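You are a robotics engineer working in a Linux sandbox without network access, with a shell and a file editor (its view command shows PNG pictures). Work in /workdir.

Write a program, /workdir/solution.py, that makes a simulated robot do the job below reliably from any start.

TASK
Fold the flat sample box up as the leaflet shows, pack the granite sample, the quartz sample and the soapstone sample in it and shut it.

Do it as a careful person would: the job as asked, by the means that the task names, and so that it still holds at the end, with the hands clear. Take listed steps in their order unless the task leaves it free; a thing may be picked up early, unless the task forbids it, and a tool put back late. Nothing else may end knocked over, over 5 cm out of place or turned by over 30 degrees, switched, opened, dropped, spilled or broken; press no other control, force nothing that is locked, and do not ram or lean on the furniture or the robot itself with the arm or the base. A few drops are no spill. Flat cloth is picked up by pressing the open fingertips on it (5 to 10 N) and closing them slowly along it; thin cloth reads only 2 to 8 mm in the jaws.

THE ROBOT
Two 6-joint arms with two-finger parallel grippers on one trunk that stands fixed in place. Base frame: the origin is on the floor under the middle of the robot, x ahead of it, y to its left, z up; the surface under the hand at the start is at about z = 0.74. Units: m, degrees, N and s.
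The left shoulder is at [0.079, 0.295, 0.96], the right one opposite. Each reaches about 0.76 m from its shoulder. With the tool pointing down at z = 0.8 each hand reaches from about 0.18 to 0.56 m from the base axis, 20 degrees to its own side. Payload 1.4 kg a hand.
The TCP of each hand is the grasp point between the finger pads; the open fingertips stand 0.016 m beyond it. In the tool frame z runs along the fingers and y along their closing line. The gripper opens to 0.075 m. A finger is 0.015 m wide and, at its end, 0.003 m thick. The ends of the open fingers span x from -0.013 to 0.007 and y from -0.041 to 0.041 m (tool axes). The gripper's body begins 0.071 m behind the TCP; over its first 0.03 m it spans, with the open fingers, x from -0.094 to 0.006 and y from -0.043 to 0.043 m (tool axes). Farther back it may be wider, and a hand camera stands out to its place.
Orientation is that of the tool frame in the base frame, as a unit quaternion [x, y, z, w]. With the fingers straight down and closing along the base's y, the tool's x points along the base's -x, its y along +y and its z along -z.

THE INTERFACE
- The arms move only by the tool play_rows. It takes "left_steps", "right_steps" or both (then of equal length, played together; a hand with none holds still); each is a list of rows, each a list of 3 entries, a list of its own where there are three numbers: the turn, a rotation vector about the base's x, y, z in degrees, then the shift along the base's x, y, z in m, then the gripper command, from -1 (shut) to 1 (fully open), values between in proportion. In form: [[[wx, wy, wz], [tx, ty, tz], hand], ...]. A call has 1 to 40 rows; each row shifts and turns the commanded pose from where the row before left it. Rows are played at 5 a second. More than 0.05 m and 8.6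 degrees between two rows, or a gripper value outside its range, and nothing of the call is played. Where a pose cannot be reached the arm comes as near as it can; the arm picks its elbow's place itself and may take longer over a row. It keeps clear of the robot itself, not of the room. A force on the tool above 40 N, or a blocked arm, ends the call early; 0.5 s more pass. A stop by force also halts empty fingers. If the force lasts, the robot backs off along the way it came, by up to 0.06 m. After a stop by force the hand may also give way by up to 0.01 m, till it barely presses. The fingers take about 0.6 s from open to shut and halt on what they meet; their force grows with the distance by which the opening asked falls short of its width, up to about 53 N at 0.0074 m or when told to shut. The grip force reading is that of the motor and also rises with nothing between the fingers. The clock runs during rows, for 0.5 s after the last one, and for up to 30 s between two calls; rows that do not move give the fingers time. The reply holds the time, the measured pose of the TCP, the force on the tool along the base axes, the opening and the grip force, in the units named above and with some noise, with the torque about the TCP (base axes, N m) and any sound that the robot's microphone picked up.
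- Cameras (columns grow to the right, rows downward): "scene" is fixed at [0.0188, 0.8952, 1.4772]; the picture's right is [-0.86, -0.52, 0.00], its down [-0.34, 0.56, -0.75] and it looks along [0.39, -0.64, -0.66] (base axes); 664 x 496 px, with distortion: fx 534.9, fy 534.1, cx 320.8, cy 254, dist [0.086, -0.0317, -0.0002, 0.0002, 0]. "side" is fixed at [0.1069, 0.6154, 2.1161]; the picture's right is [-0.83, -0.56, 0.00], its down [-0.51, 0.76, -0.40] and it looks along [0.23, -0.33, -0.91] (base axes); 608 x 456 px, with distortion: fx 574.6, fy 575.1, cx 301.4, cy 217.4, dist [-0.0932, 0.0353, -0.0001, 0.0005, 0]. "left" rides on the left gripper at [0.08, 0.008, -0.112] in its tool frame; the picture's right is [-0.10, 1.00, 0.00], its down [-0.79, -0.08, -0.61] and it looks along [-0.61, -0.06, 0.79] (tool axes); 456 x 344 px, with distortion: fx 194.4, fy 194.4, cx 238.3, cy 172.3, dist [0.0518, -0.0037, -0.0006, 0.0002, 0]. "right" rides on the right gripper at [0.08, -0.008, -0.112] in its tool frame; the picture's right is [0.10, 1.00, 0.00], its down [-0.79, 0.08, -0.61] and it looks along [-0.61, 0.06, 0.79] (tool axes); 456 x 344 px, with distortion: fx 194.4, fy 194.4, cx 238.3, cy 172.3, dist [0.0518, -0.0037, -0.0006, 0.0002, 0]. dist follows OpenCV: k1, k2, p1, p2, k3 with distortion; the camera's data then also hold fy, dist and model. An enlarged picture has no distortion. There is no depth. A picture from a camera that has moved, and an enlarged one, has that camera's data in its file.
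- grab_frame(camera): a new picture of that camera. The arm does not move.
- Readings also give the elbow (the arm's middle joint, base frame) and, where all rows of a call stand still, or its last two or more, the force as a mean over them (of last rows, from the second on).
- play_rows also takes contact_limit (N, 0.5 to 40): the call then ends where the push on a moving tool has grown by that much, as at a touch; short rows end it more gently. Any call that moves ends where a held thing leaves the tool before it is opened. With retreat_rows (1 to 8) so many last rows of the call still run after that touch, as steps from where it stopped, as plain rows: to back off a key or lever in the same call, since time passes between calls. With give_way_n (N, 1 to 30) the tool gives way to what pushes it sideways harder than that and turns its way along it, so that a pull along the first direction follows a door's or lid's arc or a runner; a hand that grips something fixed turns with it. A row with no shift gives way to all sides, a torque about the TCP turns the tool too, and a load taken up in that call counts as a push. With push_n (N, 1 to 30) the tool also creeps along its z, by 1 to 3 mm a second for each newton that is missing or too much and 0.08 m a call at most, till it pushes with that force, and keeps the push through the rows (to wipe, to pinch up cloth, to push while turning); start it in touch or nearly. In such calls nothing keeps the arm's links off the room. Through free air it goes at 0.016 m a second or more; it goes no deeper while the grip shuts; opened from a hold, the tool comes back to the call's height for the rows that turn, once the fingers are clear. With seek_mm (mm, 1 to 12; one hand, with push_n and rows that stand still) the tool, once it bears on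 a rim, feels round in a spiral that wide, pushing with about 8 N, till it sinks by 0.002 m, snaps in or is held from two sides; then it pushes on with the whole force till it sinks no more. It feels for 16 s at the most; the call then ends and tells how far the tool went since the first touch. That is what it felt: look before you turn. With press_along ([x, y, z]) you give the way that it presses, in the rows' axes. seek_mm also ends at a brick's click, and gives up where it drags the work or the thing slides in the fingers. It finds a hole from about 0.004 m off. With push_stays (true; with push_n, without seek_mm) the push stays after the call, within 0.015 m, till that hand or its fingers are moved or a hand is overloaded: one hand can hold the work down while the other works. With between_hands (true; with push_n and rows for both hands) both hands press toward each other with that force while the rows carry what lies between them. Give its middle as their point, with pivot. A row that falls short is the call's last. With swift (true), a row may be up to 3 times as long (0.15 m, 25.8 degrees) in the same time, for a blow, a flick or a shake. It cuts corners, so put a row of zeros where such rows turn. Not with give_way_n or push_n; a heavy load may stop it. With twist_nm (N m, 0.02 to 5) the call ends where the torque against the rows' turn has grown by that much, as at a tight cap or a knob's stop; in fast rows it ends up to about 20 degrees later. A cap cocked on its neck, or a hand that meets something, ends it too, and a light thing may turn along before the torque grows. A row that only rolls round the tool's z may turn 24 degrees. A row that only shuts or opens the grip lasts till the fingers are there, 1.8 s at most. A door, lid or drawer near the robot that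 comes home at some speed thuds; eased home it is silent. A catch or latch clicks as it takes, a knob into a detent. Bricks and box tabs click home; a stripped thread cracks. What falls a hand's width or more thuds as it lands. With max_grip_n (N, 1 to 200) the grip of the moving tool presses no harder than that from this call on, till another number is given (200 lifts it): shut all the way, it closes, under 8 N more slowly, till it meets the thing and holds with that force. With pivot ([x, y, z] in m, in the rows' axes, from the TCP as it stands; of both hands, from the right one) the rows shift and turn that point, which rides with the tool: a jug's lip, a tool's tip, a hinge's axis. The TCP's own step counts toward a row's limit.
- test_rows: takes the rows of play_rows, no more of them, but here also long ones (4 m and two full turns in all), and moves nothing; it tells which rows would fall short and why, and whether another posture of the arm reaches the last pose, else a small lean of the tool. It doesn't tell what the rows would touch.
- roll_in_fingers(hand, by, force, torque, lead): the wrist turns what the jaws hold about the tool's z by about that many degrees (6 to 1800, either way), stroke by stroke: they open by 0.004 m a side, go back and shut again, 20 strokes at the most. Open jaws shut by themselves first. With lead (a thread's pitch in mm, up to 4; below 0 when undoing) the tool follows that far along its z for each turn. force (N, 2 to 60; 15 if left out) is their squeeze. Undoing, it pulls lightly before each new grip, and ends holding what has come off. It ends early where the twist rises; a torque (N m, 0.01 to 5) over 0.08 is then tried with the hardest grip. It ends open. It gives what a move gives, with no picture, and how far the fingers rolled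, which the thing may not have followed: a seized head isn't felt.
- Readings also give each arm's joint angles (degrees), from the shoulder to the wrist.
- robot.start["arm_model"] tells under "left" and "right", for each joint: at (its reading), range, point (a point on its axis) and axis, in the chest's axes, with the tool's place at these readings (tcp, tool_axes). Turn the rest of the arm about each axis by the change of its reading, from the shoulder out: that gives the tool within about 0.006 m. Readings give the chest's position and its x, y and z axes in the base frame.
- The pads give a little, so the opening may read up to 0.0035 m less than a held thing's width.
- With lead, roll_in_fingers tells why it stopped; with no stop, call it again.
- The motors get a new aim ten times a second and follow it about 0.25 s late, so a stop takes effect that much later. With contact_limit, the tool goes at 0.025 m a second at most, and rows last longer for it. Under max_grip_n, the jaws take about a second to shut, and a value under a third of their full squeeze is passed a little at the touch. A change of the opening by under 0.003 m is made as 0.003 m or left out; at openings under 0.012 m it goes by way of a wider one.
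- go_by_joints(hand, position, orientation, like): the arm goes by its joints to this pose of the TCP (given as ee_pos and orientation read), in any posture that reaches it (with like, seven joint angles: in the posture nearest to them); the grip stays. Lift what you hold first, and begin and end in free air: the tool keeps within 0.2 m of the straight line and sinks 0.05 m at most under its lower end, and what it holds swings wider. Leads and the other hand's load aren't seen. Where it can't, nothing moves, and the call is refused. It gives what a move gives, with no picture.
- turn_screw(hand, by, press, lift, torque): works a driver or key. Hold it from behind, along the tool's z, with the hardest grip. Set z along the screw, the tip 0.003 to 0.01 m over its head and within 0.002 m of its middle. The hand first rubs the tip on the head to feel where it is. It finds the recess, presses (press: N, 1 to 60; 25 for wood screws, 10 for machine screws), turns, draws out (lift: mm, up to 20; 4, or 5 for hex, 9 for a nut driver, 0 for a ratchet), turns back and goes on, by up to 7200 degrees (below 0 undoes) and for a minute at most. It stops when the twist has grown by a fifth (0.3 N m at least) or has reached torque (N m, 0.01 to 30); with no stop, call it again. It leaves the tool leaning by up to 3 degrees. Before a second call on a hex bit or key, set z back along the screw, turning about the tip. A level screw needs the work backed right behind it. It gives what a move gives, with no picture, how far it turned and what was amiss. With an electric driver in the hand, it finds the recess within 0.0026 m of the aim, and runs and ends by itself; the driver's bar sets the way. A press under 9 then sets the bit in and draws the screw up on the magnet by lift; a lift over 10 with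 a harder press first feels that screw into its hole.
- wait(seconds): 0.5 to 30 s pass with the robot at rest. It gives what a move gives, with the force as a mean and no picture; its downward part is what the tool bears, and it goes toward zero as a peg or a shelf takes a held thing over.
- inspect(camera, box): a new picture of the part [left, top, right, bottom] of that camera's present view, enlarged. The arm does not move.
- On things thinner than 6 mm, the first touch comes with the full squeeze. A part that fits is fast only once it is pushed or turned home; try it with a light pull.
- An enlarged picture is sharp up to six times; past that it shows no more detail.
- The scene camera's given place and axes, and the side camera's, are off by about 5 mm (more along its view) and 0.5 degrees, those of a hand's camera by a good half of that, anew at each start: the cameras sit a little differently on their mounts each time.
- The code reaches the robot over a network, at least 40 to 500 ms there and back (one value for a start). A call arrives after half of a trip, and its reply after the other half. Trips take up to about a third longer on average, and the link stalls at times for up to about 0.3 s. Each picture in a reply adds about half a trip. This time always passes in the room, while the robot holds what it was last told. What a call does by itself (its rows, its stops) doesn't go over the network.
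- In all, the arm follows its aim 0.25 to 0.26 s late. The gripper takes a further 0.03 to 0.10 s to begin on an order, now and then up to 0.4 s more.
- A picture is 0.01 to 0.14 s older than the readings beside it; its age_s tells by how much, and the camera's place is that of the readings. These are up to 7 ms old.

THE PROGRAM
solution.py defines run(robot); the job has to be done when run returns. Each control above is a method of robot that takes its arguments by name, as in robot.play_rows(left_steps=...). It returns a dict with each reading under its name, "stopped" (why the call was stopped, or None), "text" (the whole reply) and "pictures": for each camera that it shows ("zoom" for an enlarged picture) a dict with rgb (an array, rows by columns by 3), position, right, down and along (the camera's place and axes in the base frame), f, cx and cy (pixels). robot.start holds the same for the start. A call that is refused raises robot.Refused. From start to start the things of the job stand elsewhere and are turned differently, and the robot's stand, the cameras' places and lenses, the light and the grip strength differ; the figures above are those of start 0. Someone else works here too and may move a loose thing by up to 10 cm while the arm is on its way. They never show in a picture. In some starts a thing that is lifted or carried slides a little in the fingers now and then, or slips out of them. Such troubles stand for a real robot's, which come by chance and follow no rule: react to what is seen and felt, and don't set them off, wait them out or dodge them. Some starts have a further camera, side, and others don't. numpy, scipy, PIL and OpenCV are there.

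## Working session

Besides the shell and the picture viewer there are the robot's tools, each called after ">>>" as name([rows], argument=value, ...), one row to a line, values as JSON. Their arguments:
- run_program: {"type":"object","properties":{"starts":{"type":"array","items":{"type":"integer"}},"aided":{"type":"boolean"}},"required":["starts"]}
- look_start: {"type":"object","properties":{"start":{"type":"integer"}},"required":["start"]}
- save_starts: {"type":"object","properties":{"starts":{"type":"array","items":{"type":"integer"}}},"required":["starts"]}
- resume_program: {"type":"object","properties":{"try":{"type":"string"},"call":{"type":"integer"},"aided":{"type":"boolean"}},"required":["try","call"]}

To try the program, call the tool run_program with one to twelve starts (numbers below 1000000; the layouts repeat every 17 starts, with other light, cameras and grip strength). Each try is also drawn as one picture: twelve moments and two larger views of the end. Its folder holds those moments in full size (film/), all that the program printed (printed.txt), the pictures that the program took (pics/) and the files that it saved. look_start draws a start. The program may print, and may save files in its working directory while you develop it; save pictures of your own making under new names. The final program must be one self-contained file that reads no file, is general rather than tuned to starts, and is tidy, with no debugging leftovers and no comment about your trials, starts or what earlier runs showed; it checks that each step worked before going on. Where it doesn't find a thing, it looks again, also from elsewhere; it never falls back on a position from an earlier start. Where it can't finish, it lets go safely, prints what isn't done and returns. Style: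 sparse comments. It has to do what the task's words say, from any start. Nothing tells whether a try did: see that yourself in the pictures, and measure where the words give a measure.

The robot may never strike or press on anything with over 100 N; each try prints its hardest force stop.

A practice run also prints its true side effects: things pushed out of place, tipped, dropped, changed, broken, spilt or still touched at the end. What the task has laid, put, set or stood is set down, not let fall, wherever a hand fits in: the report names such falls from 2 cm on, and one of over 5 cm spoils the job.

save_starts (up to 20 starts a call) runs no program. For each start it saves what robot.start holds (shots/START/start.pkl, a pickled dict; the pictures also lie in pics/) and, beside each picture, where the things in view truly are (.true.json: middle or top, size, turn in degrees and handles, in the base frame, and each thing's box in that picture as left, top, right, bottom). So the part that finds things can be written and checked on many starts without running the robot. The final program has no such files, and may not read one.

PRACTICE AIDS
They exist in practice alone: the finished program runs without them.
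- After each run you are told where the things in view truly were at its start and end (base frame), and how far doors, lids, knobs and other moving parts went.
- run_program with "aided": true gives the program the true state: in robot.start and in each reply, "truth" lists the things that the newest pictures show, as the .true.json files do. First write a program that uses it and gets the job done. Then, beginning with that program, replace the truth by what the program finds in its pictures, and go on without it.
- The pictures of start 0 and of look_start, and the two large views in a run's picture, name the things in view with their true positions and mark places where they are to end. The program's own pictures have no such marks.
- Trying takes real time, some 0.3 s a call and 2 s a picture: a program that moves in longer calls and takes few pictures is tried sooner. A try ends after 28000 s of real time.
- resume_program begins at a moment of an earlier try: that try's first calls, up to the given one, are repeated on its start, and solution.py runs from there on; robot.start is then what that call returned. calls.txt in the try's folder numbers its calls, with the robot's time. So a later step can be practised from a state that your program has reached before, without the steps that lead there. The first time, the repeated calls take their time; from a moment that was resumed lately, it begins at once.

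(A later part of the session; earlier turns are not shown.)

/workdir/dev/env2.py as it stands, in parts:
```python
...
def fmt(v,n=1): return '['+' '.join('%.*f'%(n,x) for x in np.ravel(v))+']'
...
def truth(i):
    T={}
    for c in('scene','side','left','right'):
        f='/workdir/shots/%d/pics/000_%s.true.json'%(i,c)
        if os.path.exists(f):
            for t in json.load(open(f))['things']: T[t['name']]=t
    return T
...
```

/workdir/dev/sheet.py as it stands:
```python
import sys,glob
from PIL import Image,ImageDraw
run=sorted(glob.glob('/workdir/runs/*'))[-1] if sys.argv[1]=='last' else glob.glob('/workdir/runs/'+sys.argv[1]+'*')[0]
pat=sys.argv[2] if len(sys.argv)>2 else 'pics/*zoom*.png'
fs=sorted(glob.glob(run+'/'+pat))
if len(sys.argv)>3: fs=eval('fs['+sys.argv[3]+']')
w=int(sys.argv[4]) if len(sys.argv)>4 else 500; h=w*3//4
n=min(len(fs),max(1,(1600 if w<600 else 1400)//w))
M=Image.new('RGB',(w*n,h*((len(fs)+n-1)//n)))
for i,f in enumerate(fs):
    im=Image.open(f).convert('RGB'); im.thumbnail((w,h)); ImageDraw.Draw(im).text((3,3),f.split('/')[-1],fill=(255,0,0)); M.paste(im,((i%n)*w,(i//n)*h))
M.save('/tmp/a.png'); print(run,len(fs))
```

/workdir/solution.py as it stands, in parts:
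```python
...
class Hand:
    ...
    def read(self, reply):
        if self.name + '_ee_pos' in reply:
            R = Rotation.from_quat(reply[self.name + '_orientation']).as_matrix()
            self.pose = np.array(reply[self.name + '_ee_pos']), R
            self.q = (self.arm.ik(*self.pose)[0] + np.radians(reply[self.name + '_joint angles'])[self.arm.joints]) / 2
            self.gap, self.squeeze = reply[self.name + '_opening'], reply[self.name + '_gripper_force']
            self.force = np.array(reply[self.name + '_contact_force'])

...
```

```bash
cd /workdir; for r in 035 039 042 043 044 046 048; do echo "#### $r"; sed 's/np.float64//g; s/; the commanded pose is now the measured one//; s/ (the readings are from after the stop)//' runs/${r}*/log.txt | grep -v "stops so far" | sed 's/left=[0-9]* //; s/right=[0-9]* //;s/[lr][fb]e=[0-9]* *//g' | cut -c1-175 | awk 'NR<=40' ; done | head -150
```

```text
#### 035
best 0.63 right (0, -1)
brace left 0.87 ((-0.02), (0.03), 25, 270, -1) 843 0.2s
look  ['right'] 0.57 box err [-1.4 -1.1] yaw -0.5 
== checkpoint ready call 192 t 361.1 | 
lift 0 miss [4.0 1.6 1.0] gap 54.5/55.0 sq 0 extra [0.0 0.0 0.0] 
lift 3 miss [5.8 0.4 2.4] gap 55.1/55.0 sq 3 extra [0.0 0.0 0.0] 
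lift 6 miss [5.2 1.6 4.1] gap 55.1/55.0 sq 2 extra [0.0 0.0 0.0] 
lift 9 miss [4.6 3.2 3.4] gap 55.1/55.0 sq 2 extra [0.0 0.0 0.0] front=6 top=4 inner=3
lift 12 miss [4.0 5.1 4.2] gap 55.0/55.0 sq 2 extra [0.0 0.0 0.0] front=16 top=10 inner=9
lift 15 miss [3.7 1.3 0.3] gap 54.9/55.0 sq 2 extra [0.0 0.0 0.0] front=34 top=11 inner=10
lift 18 miss [1.6 -12.2 -8.6] gap 54.9/55.0 sq 2 extra [0.0 0.0 0.0] front=60 top=8 inner=7
lifted #200 tips [-1.6 -118.1 73.2] [-1.6 -69.3 98.4] gap 54.9 sq 2 F [-0 -7 0] | front=60 top=8 inner=7 [358 227 741] -21.0 0
released #202 tips [-1.4 -195.6 13.7] [-1.4 -195.6 13.7] gap 0.0 sq 43 F [-1 0 2] | front=27 top=1 inner=1 [358 227 741] -21.0 0
== checkpoint erect (0, -1) call 202 t 377.5 | front=27 top=1 inner=1 
under 0 miss [-1.8 1.9 0.7] gap 0.0/0.0 sq 42 extra [0.0 0.0 0.0] front=27 top=1 inner=1
under 2 miss [-1.3 21.7 10.1] gap 0.0/0.0 sq 42 extra [0.0 0.0 0.0] front=22 top=1 inner=1
under 4 miss [-1.3 37.2 11.4] gap 0.0/0.0 sq 42 extra [0.0 0.0 0.0] front=22 top=1 inner=1
under #208 tips [1.3 -159.2 -2.4] [1.3 -159.2 -2.4] gap 0.0 sq 42 F [-0 -20 14] | front=22 top=1 inner=1 [358 227 741] -21.0 0
push 0 miss [-2.1 44.9 18.6] gap 0.0/0.0 sq 42 extra [0.0 0.0 0.0] front=24 top=1 inner=1
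push 2 miss [-3.2 -33.7 -36.7] gap 0.0/0.0 sq 42 extra [0.5 5.0 -3.3] front=91 top=10 inner=8
push 4 miss [0.6 -16.5 -13.4] gap 0.0/0.0 sq 43 extra [-0.1 1.6 -3.4] front=91 top=4 inner=3
push 6 miss [1.4 -5.6 -7.2] gap 0.0/0.0 sq 42 extra [-0.3 -0.5 -2.8] front=91 top=3 inner=2
pushed #213 tips [-1.4 -77.4 45.7] [-1.4 -77.4 45.7] gap 0.0 sq 42 F [0 -14 5] | front=91 top=3 inner=2 [361 233 741] -22.0 0
== checkpoint pushed [-0.0731 -0.1719 -3.7191] call 213 t 391.3 | front=91 top=3 inner=2 
round 0 miss [1.7 -1.3 5.7] gap 7.8/8.0 sq 0 extra [-0.0 -0.1 -1.9] front=91 top=3 inner=2
round 2 miss [2.0 4.2 9.9] gap 21.5/21.7 sq 0 extra [-0.3 -1.9 0.2] front=90 top=3 inner=2
round 4 miss [1.9 13.2 9.6] gap 34.5/34.3 sq 0 extra [-0.5 -3.1 2.2] front=91 top=3 inner=2
round 6 miss [2.6 19.3 1.8] gap 43.8/43.6 sq 0 extra [-0.2 -1.9 2.0] front=93 top=4 inner=2
round 8 miss [2.6 14.5 -0.9] gap 40.0/38.8 sq 0 extra [0.8 1.9 -1.5] front=107 top=8 inner=2
round 10 miss [2.0 9.8 -9.9] gap 32.5/33.1 sq 0 extra [1.4 4.4 -3.8] front=112 top=10 inner=2
round 12 miss [0.3 -2.2 -18.2] gap 23.9/24.7 sq 0 extra [1.3 4.0 -4.3] front=119 top=9 inner=2
round 14 miss [0.9 -14.3 -22.4] gap 13.7/13.7 sq 0 extra [1.2 3.3 -4.9] front=123 top=7 inner=2
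rolled #222 tips [-0.9 -67.7 35.0] [-1.0 -54.0 36.4] gap 13.7 sq 0 F [-2 -14 9] | front=123 top=7 inner=2 [361 233 741] -21.0 0
== checkpoint rolled call 222 t 404.6 | front=123 top=7 inner=2 
#### 039
41/3/3 0 miss [-1.7 2.0 0.4] gap 0.0/0.0 sq 43 extra [0.0 0.0 0.0] front=34 top=1 inner=1 
41/3/3 2 miss [-3.2 -7.9 -7.7] gap 0.0/0.0 sq 42 extra [-0.1 0.4 -0.3] front=48 top=4 inner=3 
62/6/5 0 miss [-2.0 -2.9 -3.8] gap 0.0/0.0 sq 42 extra [-0.3 -0.1 -0.4] front=55 top=5 inner=4 
62/6/5 2 miss [-2.0 -0.3 -0.9] gap 0.0/0.0 sq 42 extra [-0.4 -0.1 -0.8] front=63 top=6 inner=5 
87/7/6 0 miss [-1.1 -0.8 0.2] gap 0.0/0.0 sq 42 extra [-0.6 -0.1 -0.8] front=72 top=6 inner=5 
87/7/6 2 miss [1.0 1.0 1.6] gap 0.0/0.0 sq 42 extra [-0.7 -0.2 -0.7] front=79 top=6 inner=5 
87/7/6 4 miss [2.0 -1.6 0.9] gap 0.0/0.0 sq 42 extra [-0.6 -0.2 -0.5] front=88 top=6 inner=5 
90/16/12 0 miss [1.9 -2.4 1.8] gap 0.0/0.0 sq 42 extra [-0.5 -0.4 -0.3] front=91 top=10 inner=8 
90/16/12 2 miss [1.7 -1.7 1.8] gap 3.6/4.4 sq 0 extra [-0.4 -0.6 0.0] front=91 top=14 inner=12 
90/34/12 0 miss [2.7 -0.9 1.6] gap 13.5/14.1 sq 0 extra [-0.4 -0.8 0.3] front=92 top=20 inner=13 
90/34/12 2 miss [2.3 -0.8 -0.8] gap 23.1/23.3 sq 0 extra [-0.2 -1.0 0.5] front=92 top=25 inner=14 
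 #222 tips [-2.3 -82.0 70.0] [-2.4 -59.2 73.3] gap 23.1 sq 0 F [-0 4 4] | front=92 top=25 inner=14 [358 227 741] -21.0 0
90/56/12 0 miss [1.3 -3.5 -1.8] gap 32.2/32.4 sq 0 extra [-0.0 -1.0 0.4] front=92 top=37 inner=14 
90/56/12 2 miss [2.0 -3.8 -2.2] gap 41.3/40.5 sq 1 extra [0.1 -1.1 0.3] front=92 top=47 inner=13 
90/78/13 0 miss [2.0 -1.2 -2.3] gap 44.6/43.8 sq 1 extra [0.2 -1.3 0.2] front=91 top=59 inner=13 
90/78/13 2 miss [2.6 0.0 -2.3] gap 47.8/47.4 sq 1 extra [0.4 -1.2 -0.2] front=90 top=72 inner=13 
 #227 tips [-2.7 -91.2 37.8] [-2.6 -44.8 49.6] gap 47.8 sq 1 F [-1 -0 6] | front=90 top=72 inner=13 [358 227 741] -21.0 0
90/86/26 0 miss [2.2 3.3 3.1] gap 45.2/45.6 sq 1 extra [0.7 -1.0 -0.6] front=86 top=95 inner=15 
90/86/26 2 miss [1.6 5.5 6.1] gap 41.6/41.3 sq 2 extra [0.8 -0.9 -0.4] front=87 top=93 inner=36 
 #230 tips [-1.7 -91.7 22.2] [-1.6 -50.6 28.7] gap 41.6 sq 2 F [-2 -3 7] | front=88 top=92 inner=46 [358 227 741] -21.0 0
90/88/48 0 miss [0.4 8.3 8.2] gap 36.1/36.7 sq 2 extra [0.9 -0.8 0.2] front=88 top=92 inner=54 
90/88/48 2 miss [0.3 5.5 5.1] gap 30.4/30.9 sq 2 extra [0.8 -0.6 1.1] front=88 top=97 inner=48 
 #233 tips [-0.3 -88.3 16.0] [-0.2 -58.0 18.1] gap 30.4 sq 2 F [-2 -5 3] | front=88 top=97 inner=48 [358 227 741] -21.0 0
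90/90/68 0 miss [0.1 1.7 1.0] gap 25.4/25.7 sq 3 extra [0.7 -0.4 1.6] front=88 top=97 inner=48 
   #235 play_rows STOP stopped in row 2 (right hand): the held thing left the tool {'stopped in row 2 (right hand)': 'the held thing left the tool; the commanded pose is now t
90/90/68 2 miss [0.0 3.1 -0.2] gap 19.2/19.9 sq 5 extra [0.7 -0.4 1.6] front=88 top=98 inner=59 
not ok
 #236 tips [-0.0 -84.7 15.5] [0.0 -65.5 16.2] gap 19.2 sq 5 F [0 0 0] | front=88 top=98 inner=59 [358 226 742] -21.0 0
90/90/90 0 miss [1.2 0.7 -1.7] gap 17.3/13.6 sq 33 extra [0.8 -0.1 1.5] front=88 top=94 inner=66 
90/90/90 2 miss [1.2 -1.6 -2.6] gap 15.9/7.0 sq 55 extra [0.9 0.0 1.2] front=88 top=88 inner=74 
 #239 tips [-1.2 -83.8 15.2] [-1.3 -67.9 16.1] gap 15.9 sq 55 F [-1 5 0] | front=88 top=87 inner=75 [359 227 742] -21.0 0
squeezed #241 tips [-1.1 -83.5 15.4] [-1.3 -68.0 16.3] gap 15.6 sq 54 F [-1 4 1] | front=88 top=87 inner=76 [359 227 742] -21.0 0
== checkpoint rolled call 241 t 421.6 | front=88 top=87 inner=76 
#### 042
tilt #243 tips [-1.2 -81.7 17.4] [-1.3 -69.9 19.1] gap 12.0 sq 42 F [-1 5 5] | front=89 top=73 inner=98 [359 227 742] -21.0 0
open #244 tips [0.4 -85.6 14.8] [0.3 -68.7 16.2] gap 16.9 sq 0 F [-1 -4 1] | front=89 top=73 inner=99 [359 227 741] -21.0 0
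low #249 tips [-0.9 -84.3 8.4] [-1.0 -66.8 8.7] gap 17.5 sq 3 F [-1 -4 6] | front=88 top=82 inner=83 [359 227 741] -21.0 0
shut #252 tips [-1.1 -81.2 8.7] [-1.1 -72.5 8.9] gap 8.7 sq 47 F [-1 5 5] | front=90 top=70 inner=110 [360 229 742] -21.0 0
tilt #254 tips [-1.1 -80.6 10.8] [-1.1 -71.8 11.6] gap 8.8 sq 48 F [-1 8 9] | front=90 top=69 inner=111 back=-1 [360 228 746] -21.0 3
open #255 tips [-1.6 -84.4 9.5] [-1.6 -71.5 10.6] gap 13.0 sq 8 F [-1 -7 0] | front=89 top=72 inner=100 [359 226 742] -22.0 0
low #260 tips [-1.1 -84.2 7.6] [-1.1 -71.2 7.9] gap 13.0 sq 9 F [-1 7 5] | front=89 top=72 inner=100 [359 227 741] -22.0 0
shut #263 tips [-0.5 -81.8 7.6] [-0.5 -73.3 7.8] gap 8.5 sq 55 F [-1 -6 5] | front=90 top=71 inner=109 back=-1 [360 228 743] -22.0 1
tilt #265 tips [-0.3 -81.0 9.8] [-0.3 -72.3 10.6] gap 8.8 sq 55 F [-1 7 8] | front=90 top=69 inner=111 back=-1 [360 228 746] -22.0 3
open #266 tips [0.5 -86.4 7.2] [0.5 -73.4 8.2] gap 13.0 sq 8 F [-1 -8 0] | front=89 top=72 inner=100 [359 224 742] -21.0 0
low #271 tips [0.6 -85.3 7.0] [0.5 -72.0 7.1] gap 13.3 sq 9 F [1 -9 6] | front=89 top=72 inner=101 [360 225 741] -21.0 0
shut #274 tips [0.5 -82.8 7.2] [0.5 -74.2 7.3] gap 8.6 sq 34 F [0 -7 6] | front=90 top=70 inner=110 [360 227 742] -21.0 0
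tilt #276 tips [1.3 -82.9 8.4] [1.3 -74.2 9.1] gap 8.8 sq 55 F [1 6 9] | front=90 top=70 inner=110 back=-1 [360 226 745] -21.0 2
== checkpoint rolled call 276 t 454.6 | front=90 top=70 inner=110 back=-1 
#### 043
level #278 tips [0.6 -81.4 10.4] [0.6 -72.9 10.6] gap 8.5 sq 55 F [-1 -6 14] | front=90 top=73 inner=107 [360 226 742] -21.0 1
grip 35 #280 tips [0.6 -81.0 10.8] [0.6 -72.3 11.0] gap 8.7 sq 34 F [-0 -6 13] | front=90 top=73 inner=107 [360 226 742] -21.0 1
grip 25 #282 tips [0.7 -81.0 10.8] [0.7 -72.2 11.0] gap 8.8 sq 28 F [0 -5 13] | front=90 top=73 inner=107 [360 226 742] -21.0 1
grip 18 #284 tips [0.6 -81.3 10.4] [0.6 -72.3 10.6] gap 9.0 sq 17 F [0 0 13] | front=90 top=74 inner=106 [360 227 742] -21.0 1
grip 12 #286 tips [0.6 -81.4 9.7] [0.6 -72.2 9.9] gap 9.2 sq 12 F [-0 -3 13] | front=90 top=79 inner=102 [360 227 742] -21.0 0
press 15 #289 tips [0.8 -78.4 13.5] [0.8 -69.4 13.8] gap 9.0 sq 22 F [1 -5 21] | front=90 top=80 inner=100 [360 227 742] -21.0 0
press 25 #291 tips [-0.6 -80.7 1.1] [-0.6 -71.7 1.3] gap 9.0 sq 21 F [-0 1 30] | front=90 top=80 inner=100 [359 227 742] -21.0 0
open #294 tips [-1.2 -97.9 -3.8] [-1.2 -68.0 -3.7] gap 29.9 sq 0 F [-0 5 1] | front=89 top=80 inner=99 [358 224 741] -21.0 0
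== checkpoint rolled call 295 t 479.5 | front=89 top=80 inner=99 
#### 044
look  ['right', 'scene'] 0.54 box err [-1.9 0.4] yaw -0.8 front=90 top=80 inner=99 rw=1
look  ['right'] 0.55 box err [-1.9 0.4] yaw -0.8 front=90 top=80 inner=99 rw=1
press 52 0 #311 tips [-0.2 -78.0 53.1] [-0.2 -78.0 53.1] gap 0.0 sq 41 F [0 7 1] | front=89 top=80 inner=99 [358 224 742] -21.0 0
press 49 0 #313 tips [-0.3 -78.3 50.3] [-0.3 -78.3 50.3] gap 0.0 sq 40 F [-0 -3 2] | front=89 top=80 inner=99 [358 224 742] -21.0 0
press 47 2 #315 tips [-1.5 -79.4 45.7] [-1.5 -79.4 45.7] gap 0.0 sq 40 F [-1 -2 3] | front=89 top=80 inner=99 [358 224 742] -21.0 0
press 47 5 #317 tips [-1.7 -78.4 46.8] [-1.7 -78.4 46.8] gap 0.0 sq 40 F [-1 2 7] | front=89 top=80 inner=99 [358 224 742] -21.0 0
press 47 10 #319 tips [-1.7 -77.2 49.4] [-1.7 -77.2 49.4] gap 0.0 sq 40 F [-0 0 12] | front=89 top=80 inner=99 [358 224 742] -21.0 0
press 47 16 #321 tips [-2.0 -75.5 52.1] [-2.0 -75.5 52.1] gap 0.0 sq 41 F [-1 2 19] | front=89 top=80 inner=99 [358 224 742] -21.0 0
press 47 24 #323 tips [-1.8 -76.0 53.9] [-1.8 -76.0 53.9] gap 0.0 sq 40 F [-0 2 27] | front=89 top=80 inner=99 [358 224 742] -21.0 0
press 47 32 #325 tips [-1.8 -75.2 53.2] [-1.8 -75.2 53.2] gap 0.0 sq 40 F [-1 1 35] | front=90 top=80 inner=99 [358 224 742] -21.0 0
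clock: 508.6
left_ee_pos: [0.245, 0.5027, 0.9482]
left_orientation: [0.017, 1.0, 0.006, -0.024]
left_contact_force: [0.9, 0.1, -1.6]
left_mean force: [0.73, -0.23, -0.86]
left_moment: [-0.02, -0.03, 0.01]
left_opening: 0.0
left_gripper_force: 42.6
left_joint angles: [-40.1, 9.0, 0.0, 102.6, 69.9, 92.3, -42.0]
left_elbow: [0.1073, 0.34, 1.221]
right_ee_pos: [0.3195, 0.1384, 0.7911]
right_orientation: [0.979, -0.198, -0.014, -0.035]
right_contact_force: [-1.6, 0.6, 34.7]
right_mean force: [-0.55, 1.25, 34.82]
right_moment: [0.2, -0.14, 0.12]
right_opening: 0.0
right_gripper_force: 40.4
right_joint angles: [63.5, 59.2, 0.0, 58.9, 58.5, 87.4, -93.6]
right_elbow: [0.1701, -0.079, 1.0951]
chest position: [-0.0004, -0.0003, 0.96]
chest axes: [[1.0, 0.0, 0.0004], [0.0, 1.0, 0.0002], [-0.0004, -0.0002, 1.0]]
off #328 tips [1.5 -80.2 70.4] [1.5 -80.2 70.4] gap 0.0 sq 40 F [1 4 -2] | front=89 top=80 inner=99 [358 224 742] -21.0 0
== checkpoint rolled call 328 t 511.7 | front=89 top=80 inner=99 
#### 046
open #242 tips [0.2 -83.3 17.3] [0.0 -64.3 18.1] gap 19.0 sq 2 F [-1 -7 3] | front=88 top=87 inner=70 [359 228 741] -21.0 0
low #244 tips [-0.7 -82.3 18.1] [-0.9 -63.4 18.7] gap 19.0 sq 3 F [1 1 3] | front=88 top=89 inner=68 [359 228 741] -21.0 0
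shut #247 tips [0.0 -81.9 17.8] [-0.1 -67.7 18.3] gap 14.2 sq 55 F [-0 4 3] | front=89 top=80 inner=86 [360 228 742] -21.0 0
soft #250 tips [-0.2 -80.7 19.5] [-0.3 -66.5 20.1] gap 14.2 sq 14 F [-1 -4 7] | front=89 top=80 inner=87 [360 228 741] -21.0 0
open #251 tips [0.8 -82.1 16.5] [0.7 -66.2 17.1] gap 15.9 sq 4 F [-1 -3 2] | front=88 top=80 inner=84 [360 229 741] -21.0 0
low #253 tips [0.6 -81.6 17.0] [0.5 -65.9 17.5] gap 15.7 sq 3 F [-3 -11 4] | front=88 top=81 inner=84 [360 229 741] -21.0 0
shut #256 tips [0.9 -80.7 17.6] [0.8 -71.3 17.9] gap 9.4 sq 38 F [0 6 3] | front=90 top=70 inner=108 [360 229 742] -21.0 0
soft #259 tips [0.2 -79.1 19.5] [0.2 -69.6 19.9] gap 9.5 sq 13 F [0 4 7] | front=90 top=70 inner=109 [360 229 742] -21.0 0
open #262 tips [1.0 -90.0 17.0] [0.8 -60.5 18.1] gap 29.5 sq 0 F [-0 -3 1] | front=90 top=70 inner=109 [360 229 741] -21.0 0
== checkpoint rolled call 262 t 446.0 | front=90 top=70 inner=109 
#### 048
press 47 2 #333 tips [-2.5 -76.5 46.3] [-2.5 -76.5 46.3] gap 0.0 sq 40 F [0 0 3] | front=89 top=80 inner=99 [358 224 742] -21.0 0
press 47 10 #334 tips [-2.9 -74.3 49.8] [-2.9 -74.3 49.8] gap 0.0 sq 41 F [0 2 13] | front=90 top=80 inner=99 [358 224 742] -21.0 0
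press 47 24 #336 tips [-3.0 -72.0 54.0] [-3.0 -72.0 54.0] gap 0.0 sq 41 F [1 2 28] | front=91 top=80 inner=98 [358 224 742] -21.0 0
press 47 36 #338 tips [-2.4 -70.5 55.7] [-2.4 -70.5 55.7] gap 0.0 sq 40 F [-1 -2 38] | front=91 top=84 inner=96 [358 224 742] -21.0 0
off #341 tips [-2.2 -76.0 70.5] [-2.2 -76.0 70.5] gap 0.0 sq 40 F [1 -8 -1] | front=89 top=84 inner=95 [358 224 742] -21.0 0
press 47 2 #346 tips [0.2 -74.9 45.5] [0.2 -74.9 45.5] gap 0.0 sq 40 F [-1 -10 3] | front=89 top=84 inner=95 [358 224 742] -21.0 0
press 47 10 #347 tips [0.5 -71.9 49.8] [0.5 -71.9 49.8] gap 0.0 sq 40 F [-0 2 13] | front=89 top=84 inner=95 [358 224 742] -21.0 0
press 47 24 #349 tips [0.6 -69.8 53.8] [0.6 -69.8 53.8] gap 0.0 sq 40 F [0 -1 26] | front=91 top=88 inner=90 [358 224 742] -21.0 0
press 47 36 #351 tips [0.3 -67.8 55.7] [0.3 -67.8 55.7] gap 0.0 sq 40 F [1 -0 37] | front=91 top=91 inner=88 [358 224 742] -21.0 0
off #354 tips [1.3 -74.5 69.8] [1.3 -74.5 69.8] gap 0.0 sq 40 F [0 -3 -2] | front=89 top=92 inner=87 [358 224 742] -21.0 0
```

```bash
cd /workdir; cat runs/048*/printed.txt | head -20; python3 dev/sheet.py 048 'pics/*.png' '-6:' 520
```

```text
/workdir/runs/048_start5 6
```

```bash
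cd /workdir; for r in 051 052; do echo "#### $r"; awk '/^def run\(robot\)/{p=1} p' runs/${r}*/solution.py | cut -c1-250; sed 's/np.float64//g; s/; the commanded pose is now the measured one//; s/ (the readings are from after the stop)//' runs/${r}*/log.txt | grep -v "stops so far" | sed 's/left=[0-9]* //; s/right=[0-9]* //;s/[lr][fb]e=[0-9]* *//g; s/front=[0-9]* top=[0-9]* inner=[0-9]* //; s/tips.*gap/gap/' | grep -v "^look  " | cut -c1-175 | awk 'NR<=45' ; done
```

```text
#### 051
def run(robot):
    robot=Proxy(robot); B=restore(robot,'050',476); W=B.world; sync(B)
    try:
        for n in('left wing','right wing','flap'): crease_plan(B,n)
        crease(B,'left wing'); crease(B,'right wing')
    except Exception: log(traceback.format_exc())
best 1.00 left (0, 0, 1)
best 0.20 left (0, 12, 1)
best 0.44 left (-0.025, 0, -1)
best 1.00 left (0, 0, 1)
top #491 gap 37.1 sq 0 F [-6 1 26] | lw=9 rw=1 [398 368 742] -174.0 0
left wing got 27 70.5/11 69.9/8 69.2/12 68.0/15 37.1/0 #494 gap 74.6 sq 0 F [-1 2 26] | lw=9 rw=1 [398 368 741] -174.0 0
top #500 gap 64.1 sq 12 F [-7 0 26] | lw=45 rw=1 [398 368 742] -174.0 0
left wing got 36 69.6/15 68.8/11 67.7/14 66.0/14 64.1/12 #503 gap 74.9 sq 0 F [3 0 26] | lw=20 rw=1 [398 368 741] -174.0 0
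== checkpoint pried left wing left (0, 0, 1) call 503 t 788.3 | lw=20 rw=1
mid #505 gap 60.8 sq 1 F [-8 -0 26] | lw=53 rw=1 [398 368 742] -174.0 0
up #507 gap 42.3 sq 0 F [-7 -2 24] | lw=100 rw=1 [398 368 741] -174.0 0
shut #509 gap 1.7 sq 54 F [3 -2 8] | lw=147 rw=1 [399 367 741] -173.0 0
end #515 gap 64.6 sq 0 F [0 1 -2] | lw=92 rw=1 [398 367 741] -174.0 0
== checkpoint left wing call 515 t 812.4 | lw=92 rw=1
best 0.20 left (-0.025, 34, -1)
top #530 gap 0.0 sq 0 F [8 4 21] | lw=92 [398 367 741] -174.0 0
right wing got 36 0.8/0 0.1/0 0.0/0 0.0/0 0.0/0 #533 gap 74.7 sq 0 F [0 0 3] | lw=92 [398 367 741] -174.0 0
== checkpoint pried right wing left (-0.025, 34, -1) call 533 t 846.1 | lw=92 
mid #535 gap 67.9 sq 0 F [0 1 4] | lw=92 [398 367 741] -174.0 0
up #537 gap 42.5 sq 0 F [13 2 27] | lw=92 [398 368 742] -173.0 0
shut #539 gap 27.3 sq 0 F [-2 1 -1] | lw=92 [397 368 741] -174.0 0
end #545 gap 65.3 sq 0 F [1 0 -2] | lw=92 [399 369 741] -173.0 0
== checkpoint right wing call 545 t 867.4 | lw=92 
#### 052
def run(robot):
    robot=Proxy(robot); B=restore(robot,'051',515); W=B.world; sync(B)
    try:
        crease(B,'right wing',94); crease(B,'flap',58); B.travel('left',PARK['left']); look0(B,['scene','side']); checkpoint(B,'creased')
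    except Exception: log(traceback.format_exc())
best 1.00 left (0, 0, -1)
   #524 play_rows STOP stopped in row 7 (left hand): the force on the tool passed its limit at 43 N {}
right wing rest 2 to 2 0.0/43 #526 gap 0.0 sq 43 F [1 -1 1] | lw=92 [398 367 741] -174.0 0
look true 0 ['left', 'scene'] 0.56 box err [0.2 -2.1] yaw -0.0 lw=91 rw=-2
right wing rest 0 to 36 67.5/10 67.0/15 66.6/13 65.3/14 63.7/13 #542 gap 63.7 sq 13 F [8 -1 26] | lw=92 rw=35 [401 372 742] -172.0 0
look true 14 ['left', 'scene'] 0.53 box err [0.2 -1.5] yaw -0.4 lw=90 rw=11
right wing rest 11 to 38 63.3/10 62.0/12 60.8/12 59.0/10 #557 gap 59.0 sq 10 F [11 -3 28] | lw=92 rw=43 [400 372 742] -172.0 0
look true 18 ['left', 'scene'] 0.55 box err [0.3 -2.3] yaw -0.9 lw=90 rw=14
right wing rest 14 to 80 51.3/4 52.8/0 #569 gap 51.3 sq 4 F [10 -2 24] | lw=92 rw=62 [400 372 742] -172.0 0
look true 29 ['left', 'scene'] 0.47 box err [0.4 -2.5] yaw -1.1 lw=90 rw=30
right wing rest 30 to 80 52.4/1 53.6/0 #581 gap 52.4 sq 1 F [9 -2 26] | lw=92 rw=65 [400 371 742] -173.0 0
look true 32 ['left', 'scene'] 0.47 box err [0.2 -1.5] yaw -0.1 flap=-1 lw=90 rw=30
right wing rest 30 to 80 52.3/0 53.6/0 #592 gap 52.3 sq 0 F [10 -3 26] | lw=92 rw=79 [400 371 742] -173.0 0
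look true 39 ['left', 'scene'] 0.48 box err [0.0 -1.7] yaw -0.2 flap=-1 lw=90 rw=36
right wing rest 36 to 167 12.0/0 12.5/0 #605 gap 12.0 sq 0 F [8 -2 26] | lw=92 rw=162 [400 371 742] -173.0 0
look true 92 ['left', 'scene'] 0.54 box err [0.2 -2.0] yaw 0.0 flap=-1 lw=90 rw=89
right wing rest 89 to 167 13.8/0 12.5/0 #617 gap 13.8 sq 0 F [7 -1 27] | lw=92 rw=164 [400 371 741] -173.0 0
look true 97 ['left', 'scene'] 0.54 box err [-0.1 -2.4] yaw -0.3 flap=-1 lw=90 rw=94
end #622 gap 74.5 sq 0 F [-4 2 -2] | lw=92 rw=97 [400 371 741] -173.0 0
== checkpoint right wing call 622 t 982.1 | lw=92 rw=97
best 0.93 left (-0.025, 0, -1)
flap rest 0 to 36 67.6/13 67.2/11 66.6/15 65.3/16 63.6/14 #637 gap 63.6 sq 14 F [-1 6 23] | flap=36 lw=92 rw=97 [400 369 741] -173.0 0
look true 14 ['left', 'scene'] 0.54 box err [0.0 -1.6] yaw -0.3 lid=1 flap=13 lw=90 rw=94
flap rest 13 to 80 49.4/0 52.8/0 #649 gap 49.4 sq 0 F [-2 6 23] | flap=80 lw=92 rw=97 [401 367 741] -173.0 0
look true 40 ['left', 'scene'] 0.57 box err [-0.7 -0.8] yaw -0.3 lid=1 flap=41 lw=90 rw=94
flap rest 41 to 105 38.4/0 41.5/0 #661 gap 38.4 sq 0 F [1 5 23] | flap=97 lw=92 rw=97 [401 367 741] -173.0 0
look true 50 ['left', 'scene'] 0.53 box err [-0.7 -1.1] yaw -0.3 lid=1 flap=53 lw=89 rw=94
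flap rest 53 to 105 41.2/0 41.5/0 #673 gap 41.2 sq 0 F [0 5 26] | flap=96 lw=92 rw=97 [401 367 741] -173.0 0
look true 52 ['left', 'scene'] 0.54 box err [-0.5 -1.4] yaw -0.3 lid=1 flap=53 lw=89 rw=94
flap rest 53 to 105 40.0/0 41.5/0 #685 gap 40.0 sq 0 F [-0 6 24] | flap=98 lw=92 rw=97 [401 367 741] -173.0 0
look true 54 ['left', 'scene'] 0.55 box err [-0.4 -1.6] yaw -0.3 back=-1 lid=1 flap=54 lw=89 rw=94
flap rest 54 to 105 38.6/0 41.5/0 #697 gap 38.6 sq 0 F [0 6 23] | flap=102 lw=92 rw=97 [401 367 741] -173.0 0
look true 56 ['left', 'scene'] 0.57 box err [-0.3 -1.7] yaw -0.2 back=-1 lid=1 flap=55 lw=89 rw=94
end #702 gap 75.0 sq 0 F [0 -1 -2] | flap=56 lw=92 rw=97 [401 367 741] -173.0 0
== checkpoint flap call 702 t 1104.9 | flap=56 lw=92 rw=97
== checkpoint creased call 705 t 1109.3 | flap=56 lw=92 rw=97
```

```bash
cd /workdir; for r in 030 033; do echo "#### $r"; awk '/^def run\(robot\)/{p=1} p' runs/${r}*/solution.py | cut -c1-400; sed 's/np.float64//g; s/; the commanded pose is now the measured one//; s/ (the readings are from after the stop)//' runs/${r}*/log.txt | grep -v "stops so far" | sed 's/tips.*gap/gap/' | cut -c1-175 | awk 'NR<=22' ; done; python3 - <<'E'
exec(open('/workdir/dev/env2.py').read())
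for i in range(17):
    T=truth(i); b=T['flat sample box']; o=T.get('stone sample board',{})
    print(i,fmt(b['centre'][:2],3),b['yaw'],'| board',fmt(o.get('centre',[0,0])[:2],3),o.get('yaw'),'|',[ (k[:14],fmt(v['centre'][:2],2)) for k,v in T.items() if 'sample' not in k and 'centre' in v][:5])
E
```

```text
#### 030
def run(robot):
    robot=Proxy(robot); B=restore(robot,'029',138); W=B.world; sync(B)
    box=W.box; names=[s+' front ear' for s in SIDE]; A=(-15,50,105,155); h='left'; o='right'
    for name in names:
        top=(-9,); box=W.box
        for l in (0,-15,-30):
            ways=ear_ways(box,name,l,0,A); v=B.rate(h,ways,[box.folded({name:a}) for a in A])
            if v<.5: continue
            hs=holds(box,grid((-.05,0,.05),(-.15,-.1)),15,False); S=swept(B,h,ways); w=brace(B,o,hs,S,[box]); v=min(v,B.rate(o,[w],[box],S))-abs(l)/150
            if v>top[0]: top=(v,(l,0),w)
        log(name,top[:2]); B.travel(h,Way(DOWN,box.at(0,.1,.12))); press(B,o,top[2]); wrap_ear(B,h,name,top[1]); B.hands[h].trim*=0; rise(B,o)
    checkpoint(B,'ears')
brace right 0.96 ((0.05), (-0.15), 10, 120, 1) 185 0.1s
left front ear ((0.7953447462724137), (-30, 0))
look  ['left'] 0.90 box err [0.8 -0.5] yaw -0.5 left=82 lfe=-7 lbe=88 right=82 rfe=-8 rbe=87
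   #145 play_rows   {'left hand out of reach, approached as far as the arm can': "row 4 (row 4: the arm would meet the robot's body; short by 0.004 m and 0.0 degrees)"}
ear 0 miss [8.7 -0.2 1.0] gap 27.4/27.4 sq 0 F [-5 -2 2] trim [-0.1 -0.3 -0.3 0.0 0.6 0.3]
ear 6 miss [6.1 9.1 -2.8] gap 47.7/47.9 sq 0 F [-4 -6 3] trim [-0.3 -0.5 -0.4 -1.1 0.6 0.1]
ear 12 miss [-5.2 -6.1 1.9] gap 17.4/17.5 sq 1 F [0 -1 -0] trim [-0.5 -0.6 -0.1 -2.4 2.3 0.5]
over #152 gap 17.4 sq 1 F [0 -1 -0] | left=85 lfe=162 lbe=88 right=82 rfe=-8 rbe=87 [368 243 742] -23.0 0
done left front ear #156 gap 41.5 sq 0 F [-0 -0 -2] | left=80 lfe=92 lbe=88 right=82 rfe=-8 rbe=87 [368 243 742] -23.0 0
brace right 0.17 ((0.0), (-0.15), 25, 30, -1) 184 0.1s
brace right 0.56 ((0.0), (-0.15), 25, 30, -1) 184 0.1s
brace right 0.92 ((0.0), (-0.15), 25, 30, -1) 184 0.0s
right front ear (0.8, (-30, 0))
look  ['left'] 0.53 box err [-8.5 -0.0] yaw 2.6 left=82 lfe=85 lbe=88 right=81 rfe=-8 rbe=87
ear 0 miss [-12.3 0.3 -3.5] gap 26.8/27.4 sq 0 F [6 -2 0] trim [-0.2 -0.1 -0.2 0.0 0.6 0.2]
ear 6 miss [-7.4 10.8 -5.3] gap 48.4/47.9 sq 0 F [4 -5 0] trim [-0.3 0.2 -0.0 1.4 0.2 0.5]
ear 12 miss [5.5 -3.6 3.0] gap 16.0/17.5 sq 1 F [-3 -4 1] trim [-0.7 0.3 0.4 1.8 1.8 0.6]
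over #169 gap 16.0 sq 1 F [-3 -4 1] | left=80 lfe=92 lbe=88 right=89 rfe=162 rbe=87 [360 248 742] -20.0 0
done right front ear #173 gap 41.0 sq 0 F [-3 -2 -1] | front=-2 left=80 lfe=92 lbe=88 right=86 rfe=93 rbe=87 [359 249 742] -20.0 0
== checkpoint ears call 174 t 323.6 | front=-1 left=80 lfe=92 lbe=88 right=86 rfe=93 rbe=87
#### 033
def run(robot):
    robot=Proxy(robot); B=restore(robot,'030',174); W=B.world; t=robot.T['flat sample box']; W.put(t['centre'],t['yaw'],.002,1); sync(B)
    B.travel('right',PARK['right']); drag(B,np.array([.36,.225]),-22); checkpoint(B,'dragged')
    t,w=front_plan(B,'right'); press(B,'left',w); erect(B,'right',t); checkpoint(B,'erect %s'%(t,))
best 1.00 left ('left', 0, 1)
look  ['left', 'scene'] 0.60 box err [-0.5 -0.0] yaw -0.4 left=79 lfe=92 lbe=88 right=85 rfe=93 rbe=88 rw=1
== checkpoint dragged call 183 t 342.4 | left=82 lfe=92 lbe=88 right=86 rfe=93 rbe=87
best 0.63 right (0, -1)
brace left 0.87 ((0.04), (0.03), 40, 300, -1) 336 0.1s
look  ['right'] 0.61 box err [-4.9 1.4] yaw 0.6 left=79 lfe=92 lbe=88 right=85 rfe=93 rbe=88 rw=1
== checkpoint ready call 192 t 362.4 | left=82 lfe=92 lbe=88 right=92 rfe=93 rbe=85
lift 0 miss [3.5 -5.5 -0.1] gap 55.1/55.0 sq 0 extra [0.0 0.0 0.0] 
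lift 2 miss [3.9 0.4 2.7] gap 55.5/55.0 sq 2 extra [0.0 0.0 0.0] 
lift 4 miss [4.0 1.1 1.4] gap 55.5/55.0 sq 2 extra [0.0 0.0 0.0] front=4 top=2 inner=2
lift 6 miss [4.4 3.2 3.8] gap 55.5/55.0 sq 2 extra [0.0 0.0 0.0] front=7 top=4 inner=3
lift 8 miss [4.7 4.9 5.6] gap 55.5/55.0 sq 2 extra [0.0 0.0 0.0] front=8 top=5 inner=4
lifted #198 gap 55.5 sq 2 F [-0 -5 -2] | front=8 top=5 inner=4 back=2 left=82 lfe=92 lbe=88 right=92 rfe=93 rbe=85 [364 227 744] -22.0 2
under 0 miss [5.5 17.9 10.2] gap 55.5/55.0 sq 2 extra [0.0 0.0 0.0] front=2 top=2 inner=2
under 2 miss [5.7 30.8 18.0] gap 55.6/55.0 sq 2 extra [0.0 0.0 0.0] front=-2 top=-1
under 4 miss [5.5 43.2 13.8] gap 55.9/55.0 sq 4 extra [0.0 0.0 0.0] front=-2 top=-1
under #202 gap 55.9 sq 4 F [-3 -18 11] | front=-2 top=-1 back=1 left=82 lfe=92 lbe=88 right=92 rfe=93 rbe=85 [366 228 743] -23.0 1
erect 0 miss [6.7 42.2 18.2] gap 55.8/55.0 sq 4 extra [0.0 0.0 0.0] front=3 top=1
erect 2 miss [6.8 48.0 24.2] gap 56.2/55.0 sq 6 extra [1.2 4.4 -2.6] front=3 top=4 inner=4
erect 4 miss [6.4 46.6 30.8] gap 56.3/55.0 sq 7 extra [1.4 5.3 -2.5] front=2 top=5 inner=5
erect 6 miss [6.7 58.8 37.0] gap 56.6/55.0 sq 9 extra [1.3 5.7 -1.2] top=6 inner=7
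erect #207 gap 56.6 sq 9 F [-2 -25 3] | top=6 inner=7 left=82 lfe=92 lbe=88 right=86 rfe=93 rbe=84 [382 249 741] -26.0 0
0 [0.327 0.181] -100.0 | board [0.396 -0.114] -23.0 | []
1 [0.413 0.115] -102.0 | board [0.449 -0.140] -6.0 | [('scrap tray', '[0.60 -0.34]')]
2 [0.386 0.197] -98.0 | board [0.399 -0.085] 92.0 | []
3 [0.399 0.190] -104.0 | board [0.427 -0.091] -94.0 | []
4 [0.419 0.265] -108.0 | board [0.000 0.000] None | []
5 [0.427 0.203] -82.0 | board [0.424 -0.082] -108.0 | []
6 [0.481 0.151] -65.0 | board [0.424 -0.156] -91.0 | []
7 [0.379 0.180] -76.0 | board [0.388 -0.126] 112.0 | []
8 [0.424 0.183] -85.0 | board [0.550 -0.088] 8.0 | []
9 [0.433 0.241] 25.0 | board [0.445 -0.106] 45.0 | []
10 [0.441 0.180] -87.0 | board [0.397 -0.108] -3.0 | []
11 [0.335 0.148] -2.0 | board [0.325 -0.178] -139.0 | []
12 [0.352 0.138] -81.0 | board [0.453 -0.089] -6.0 | []
13 [0.375 0.187] -98.0 | board [0.356 -0.128] -89.0 | []
14 [0.324 0.172] 37.0 | board [0.349 -0.233] 69.0 | []
15 [0.413 0.222] -80.0 | board [0.000 0.000] None | []
16 [0.440 0.229] -119.0 | board [0.374 -0.088] -109.0 | []
```

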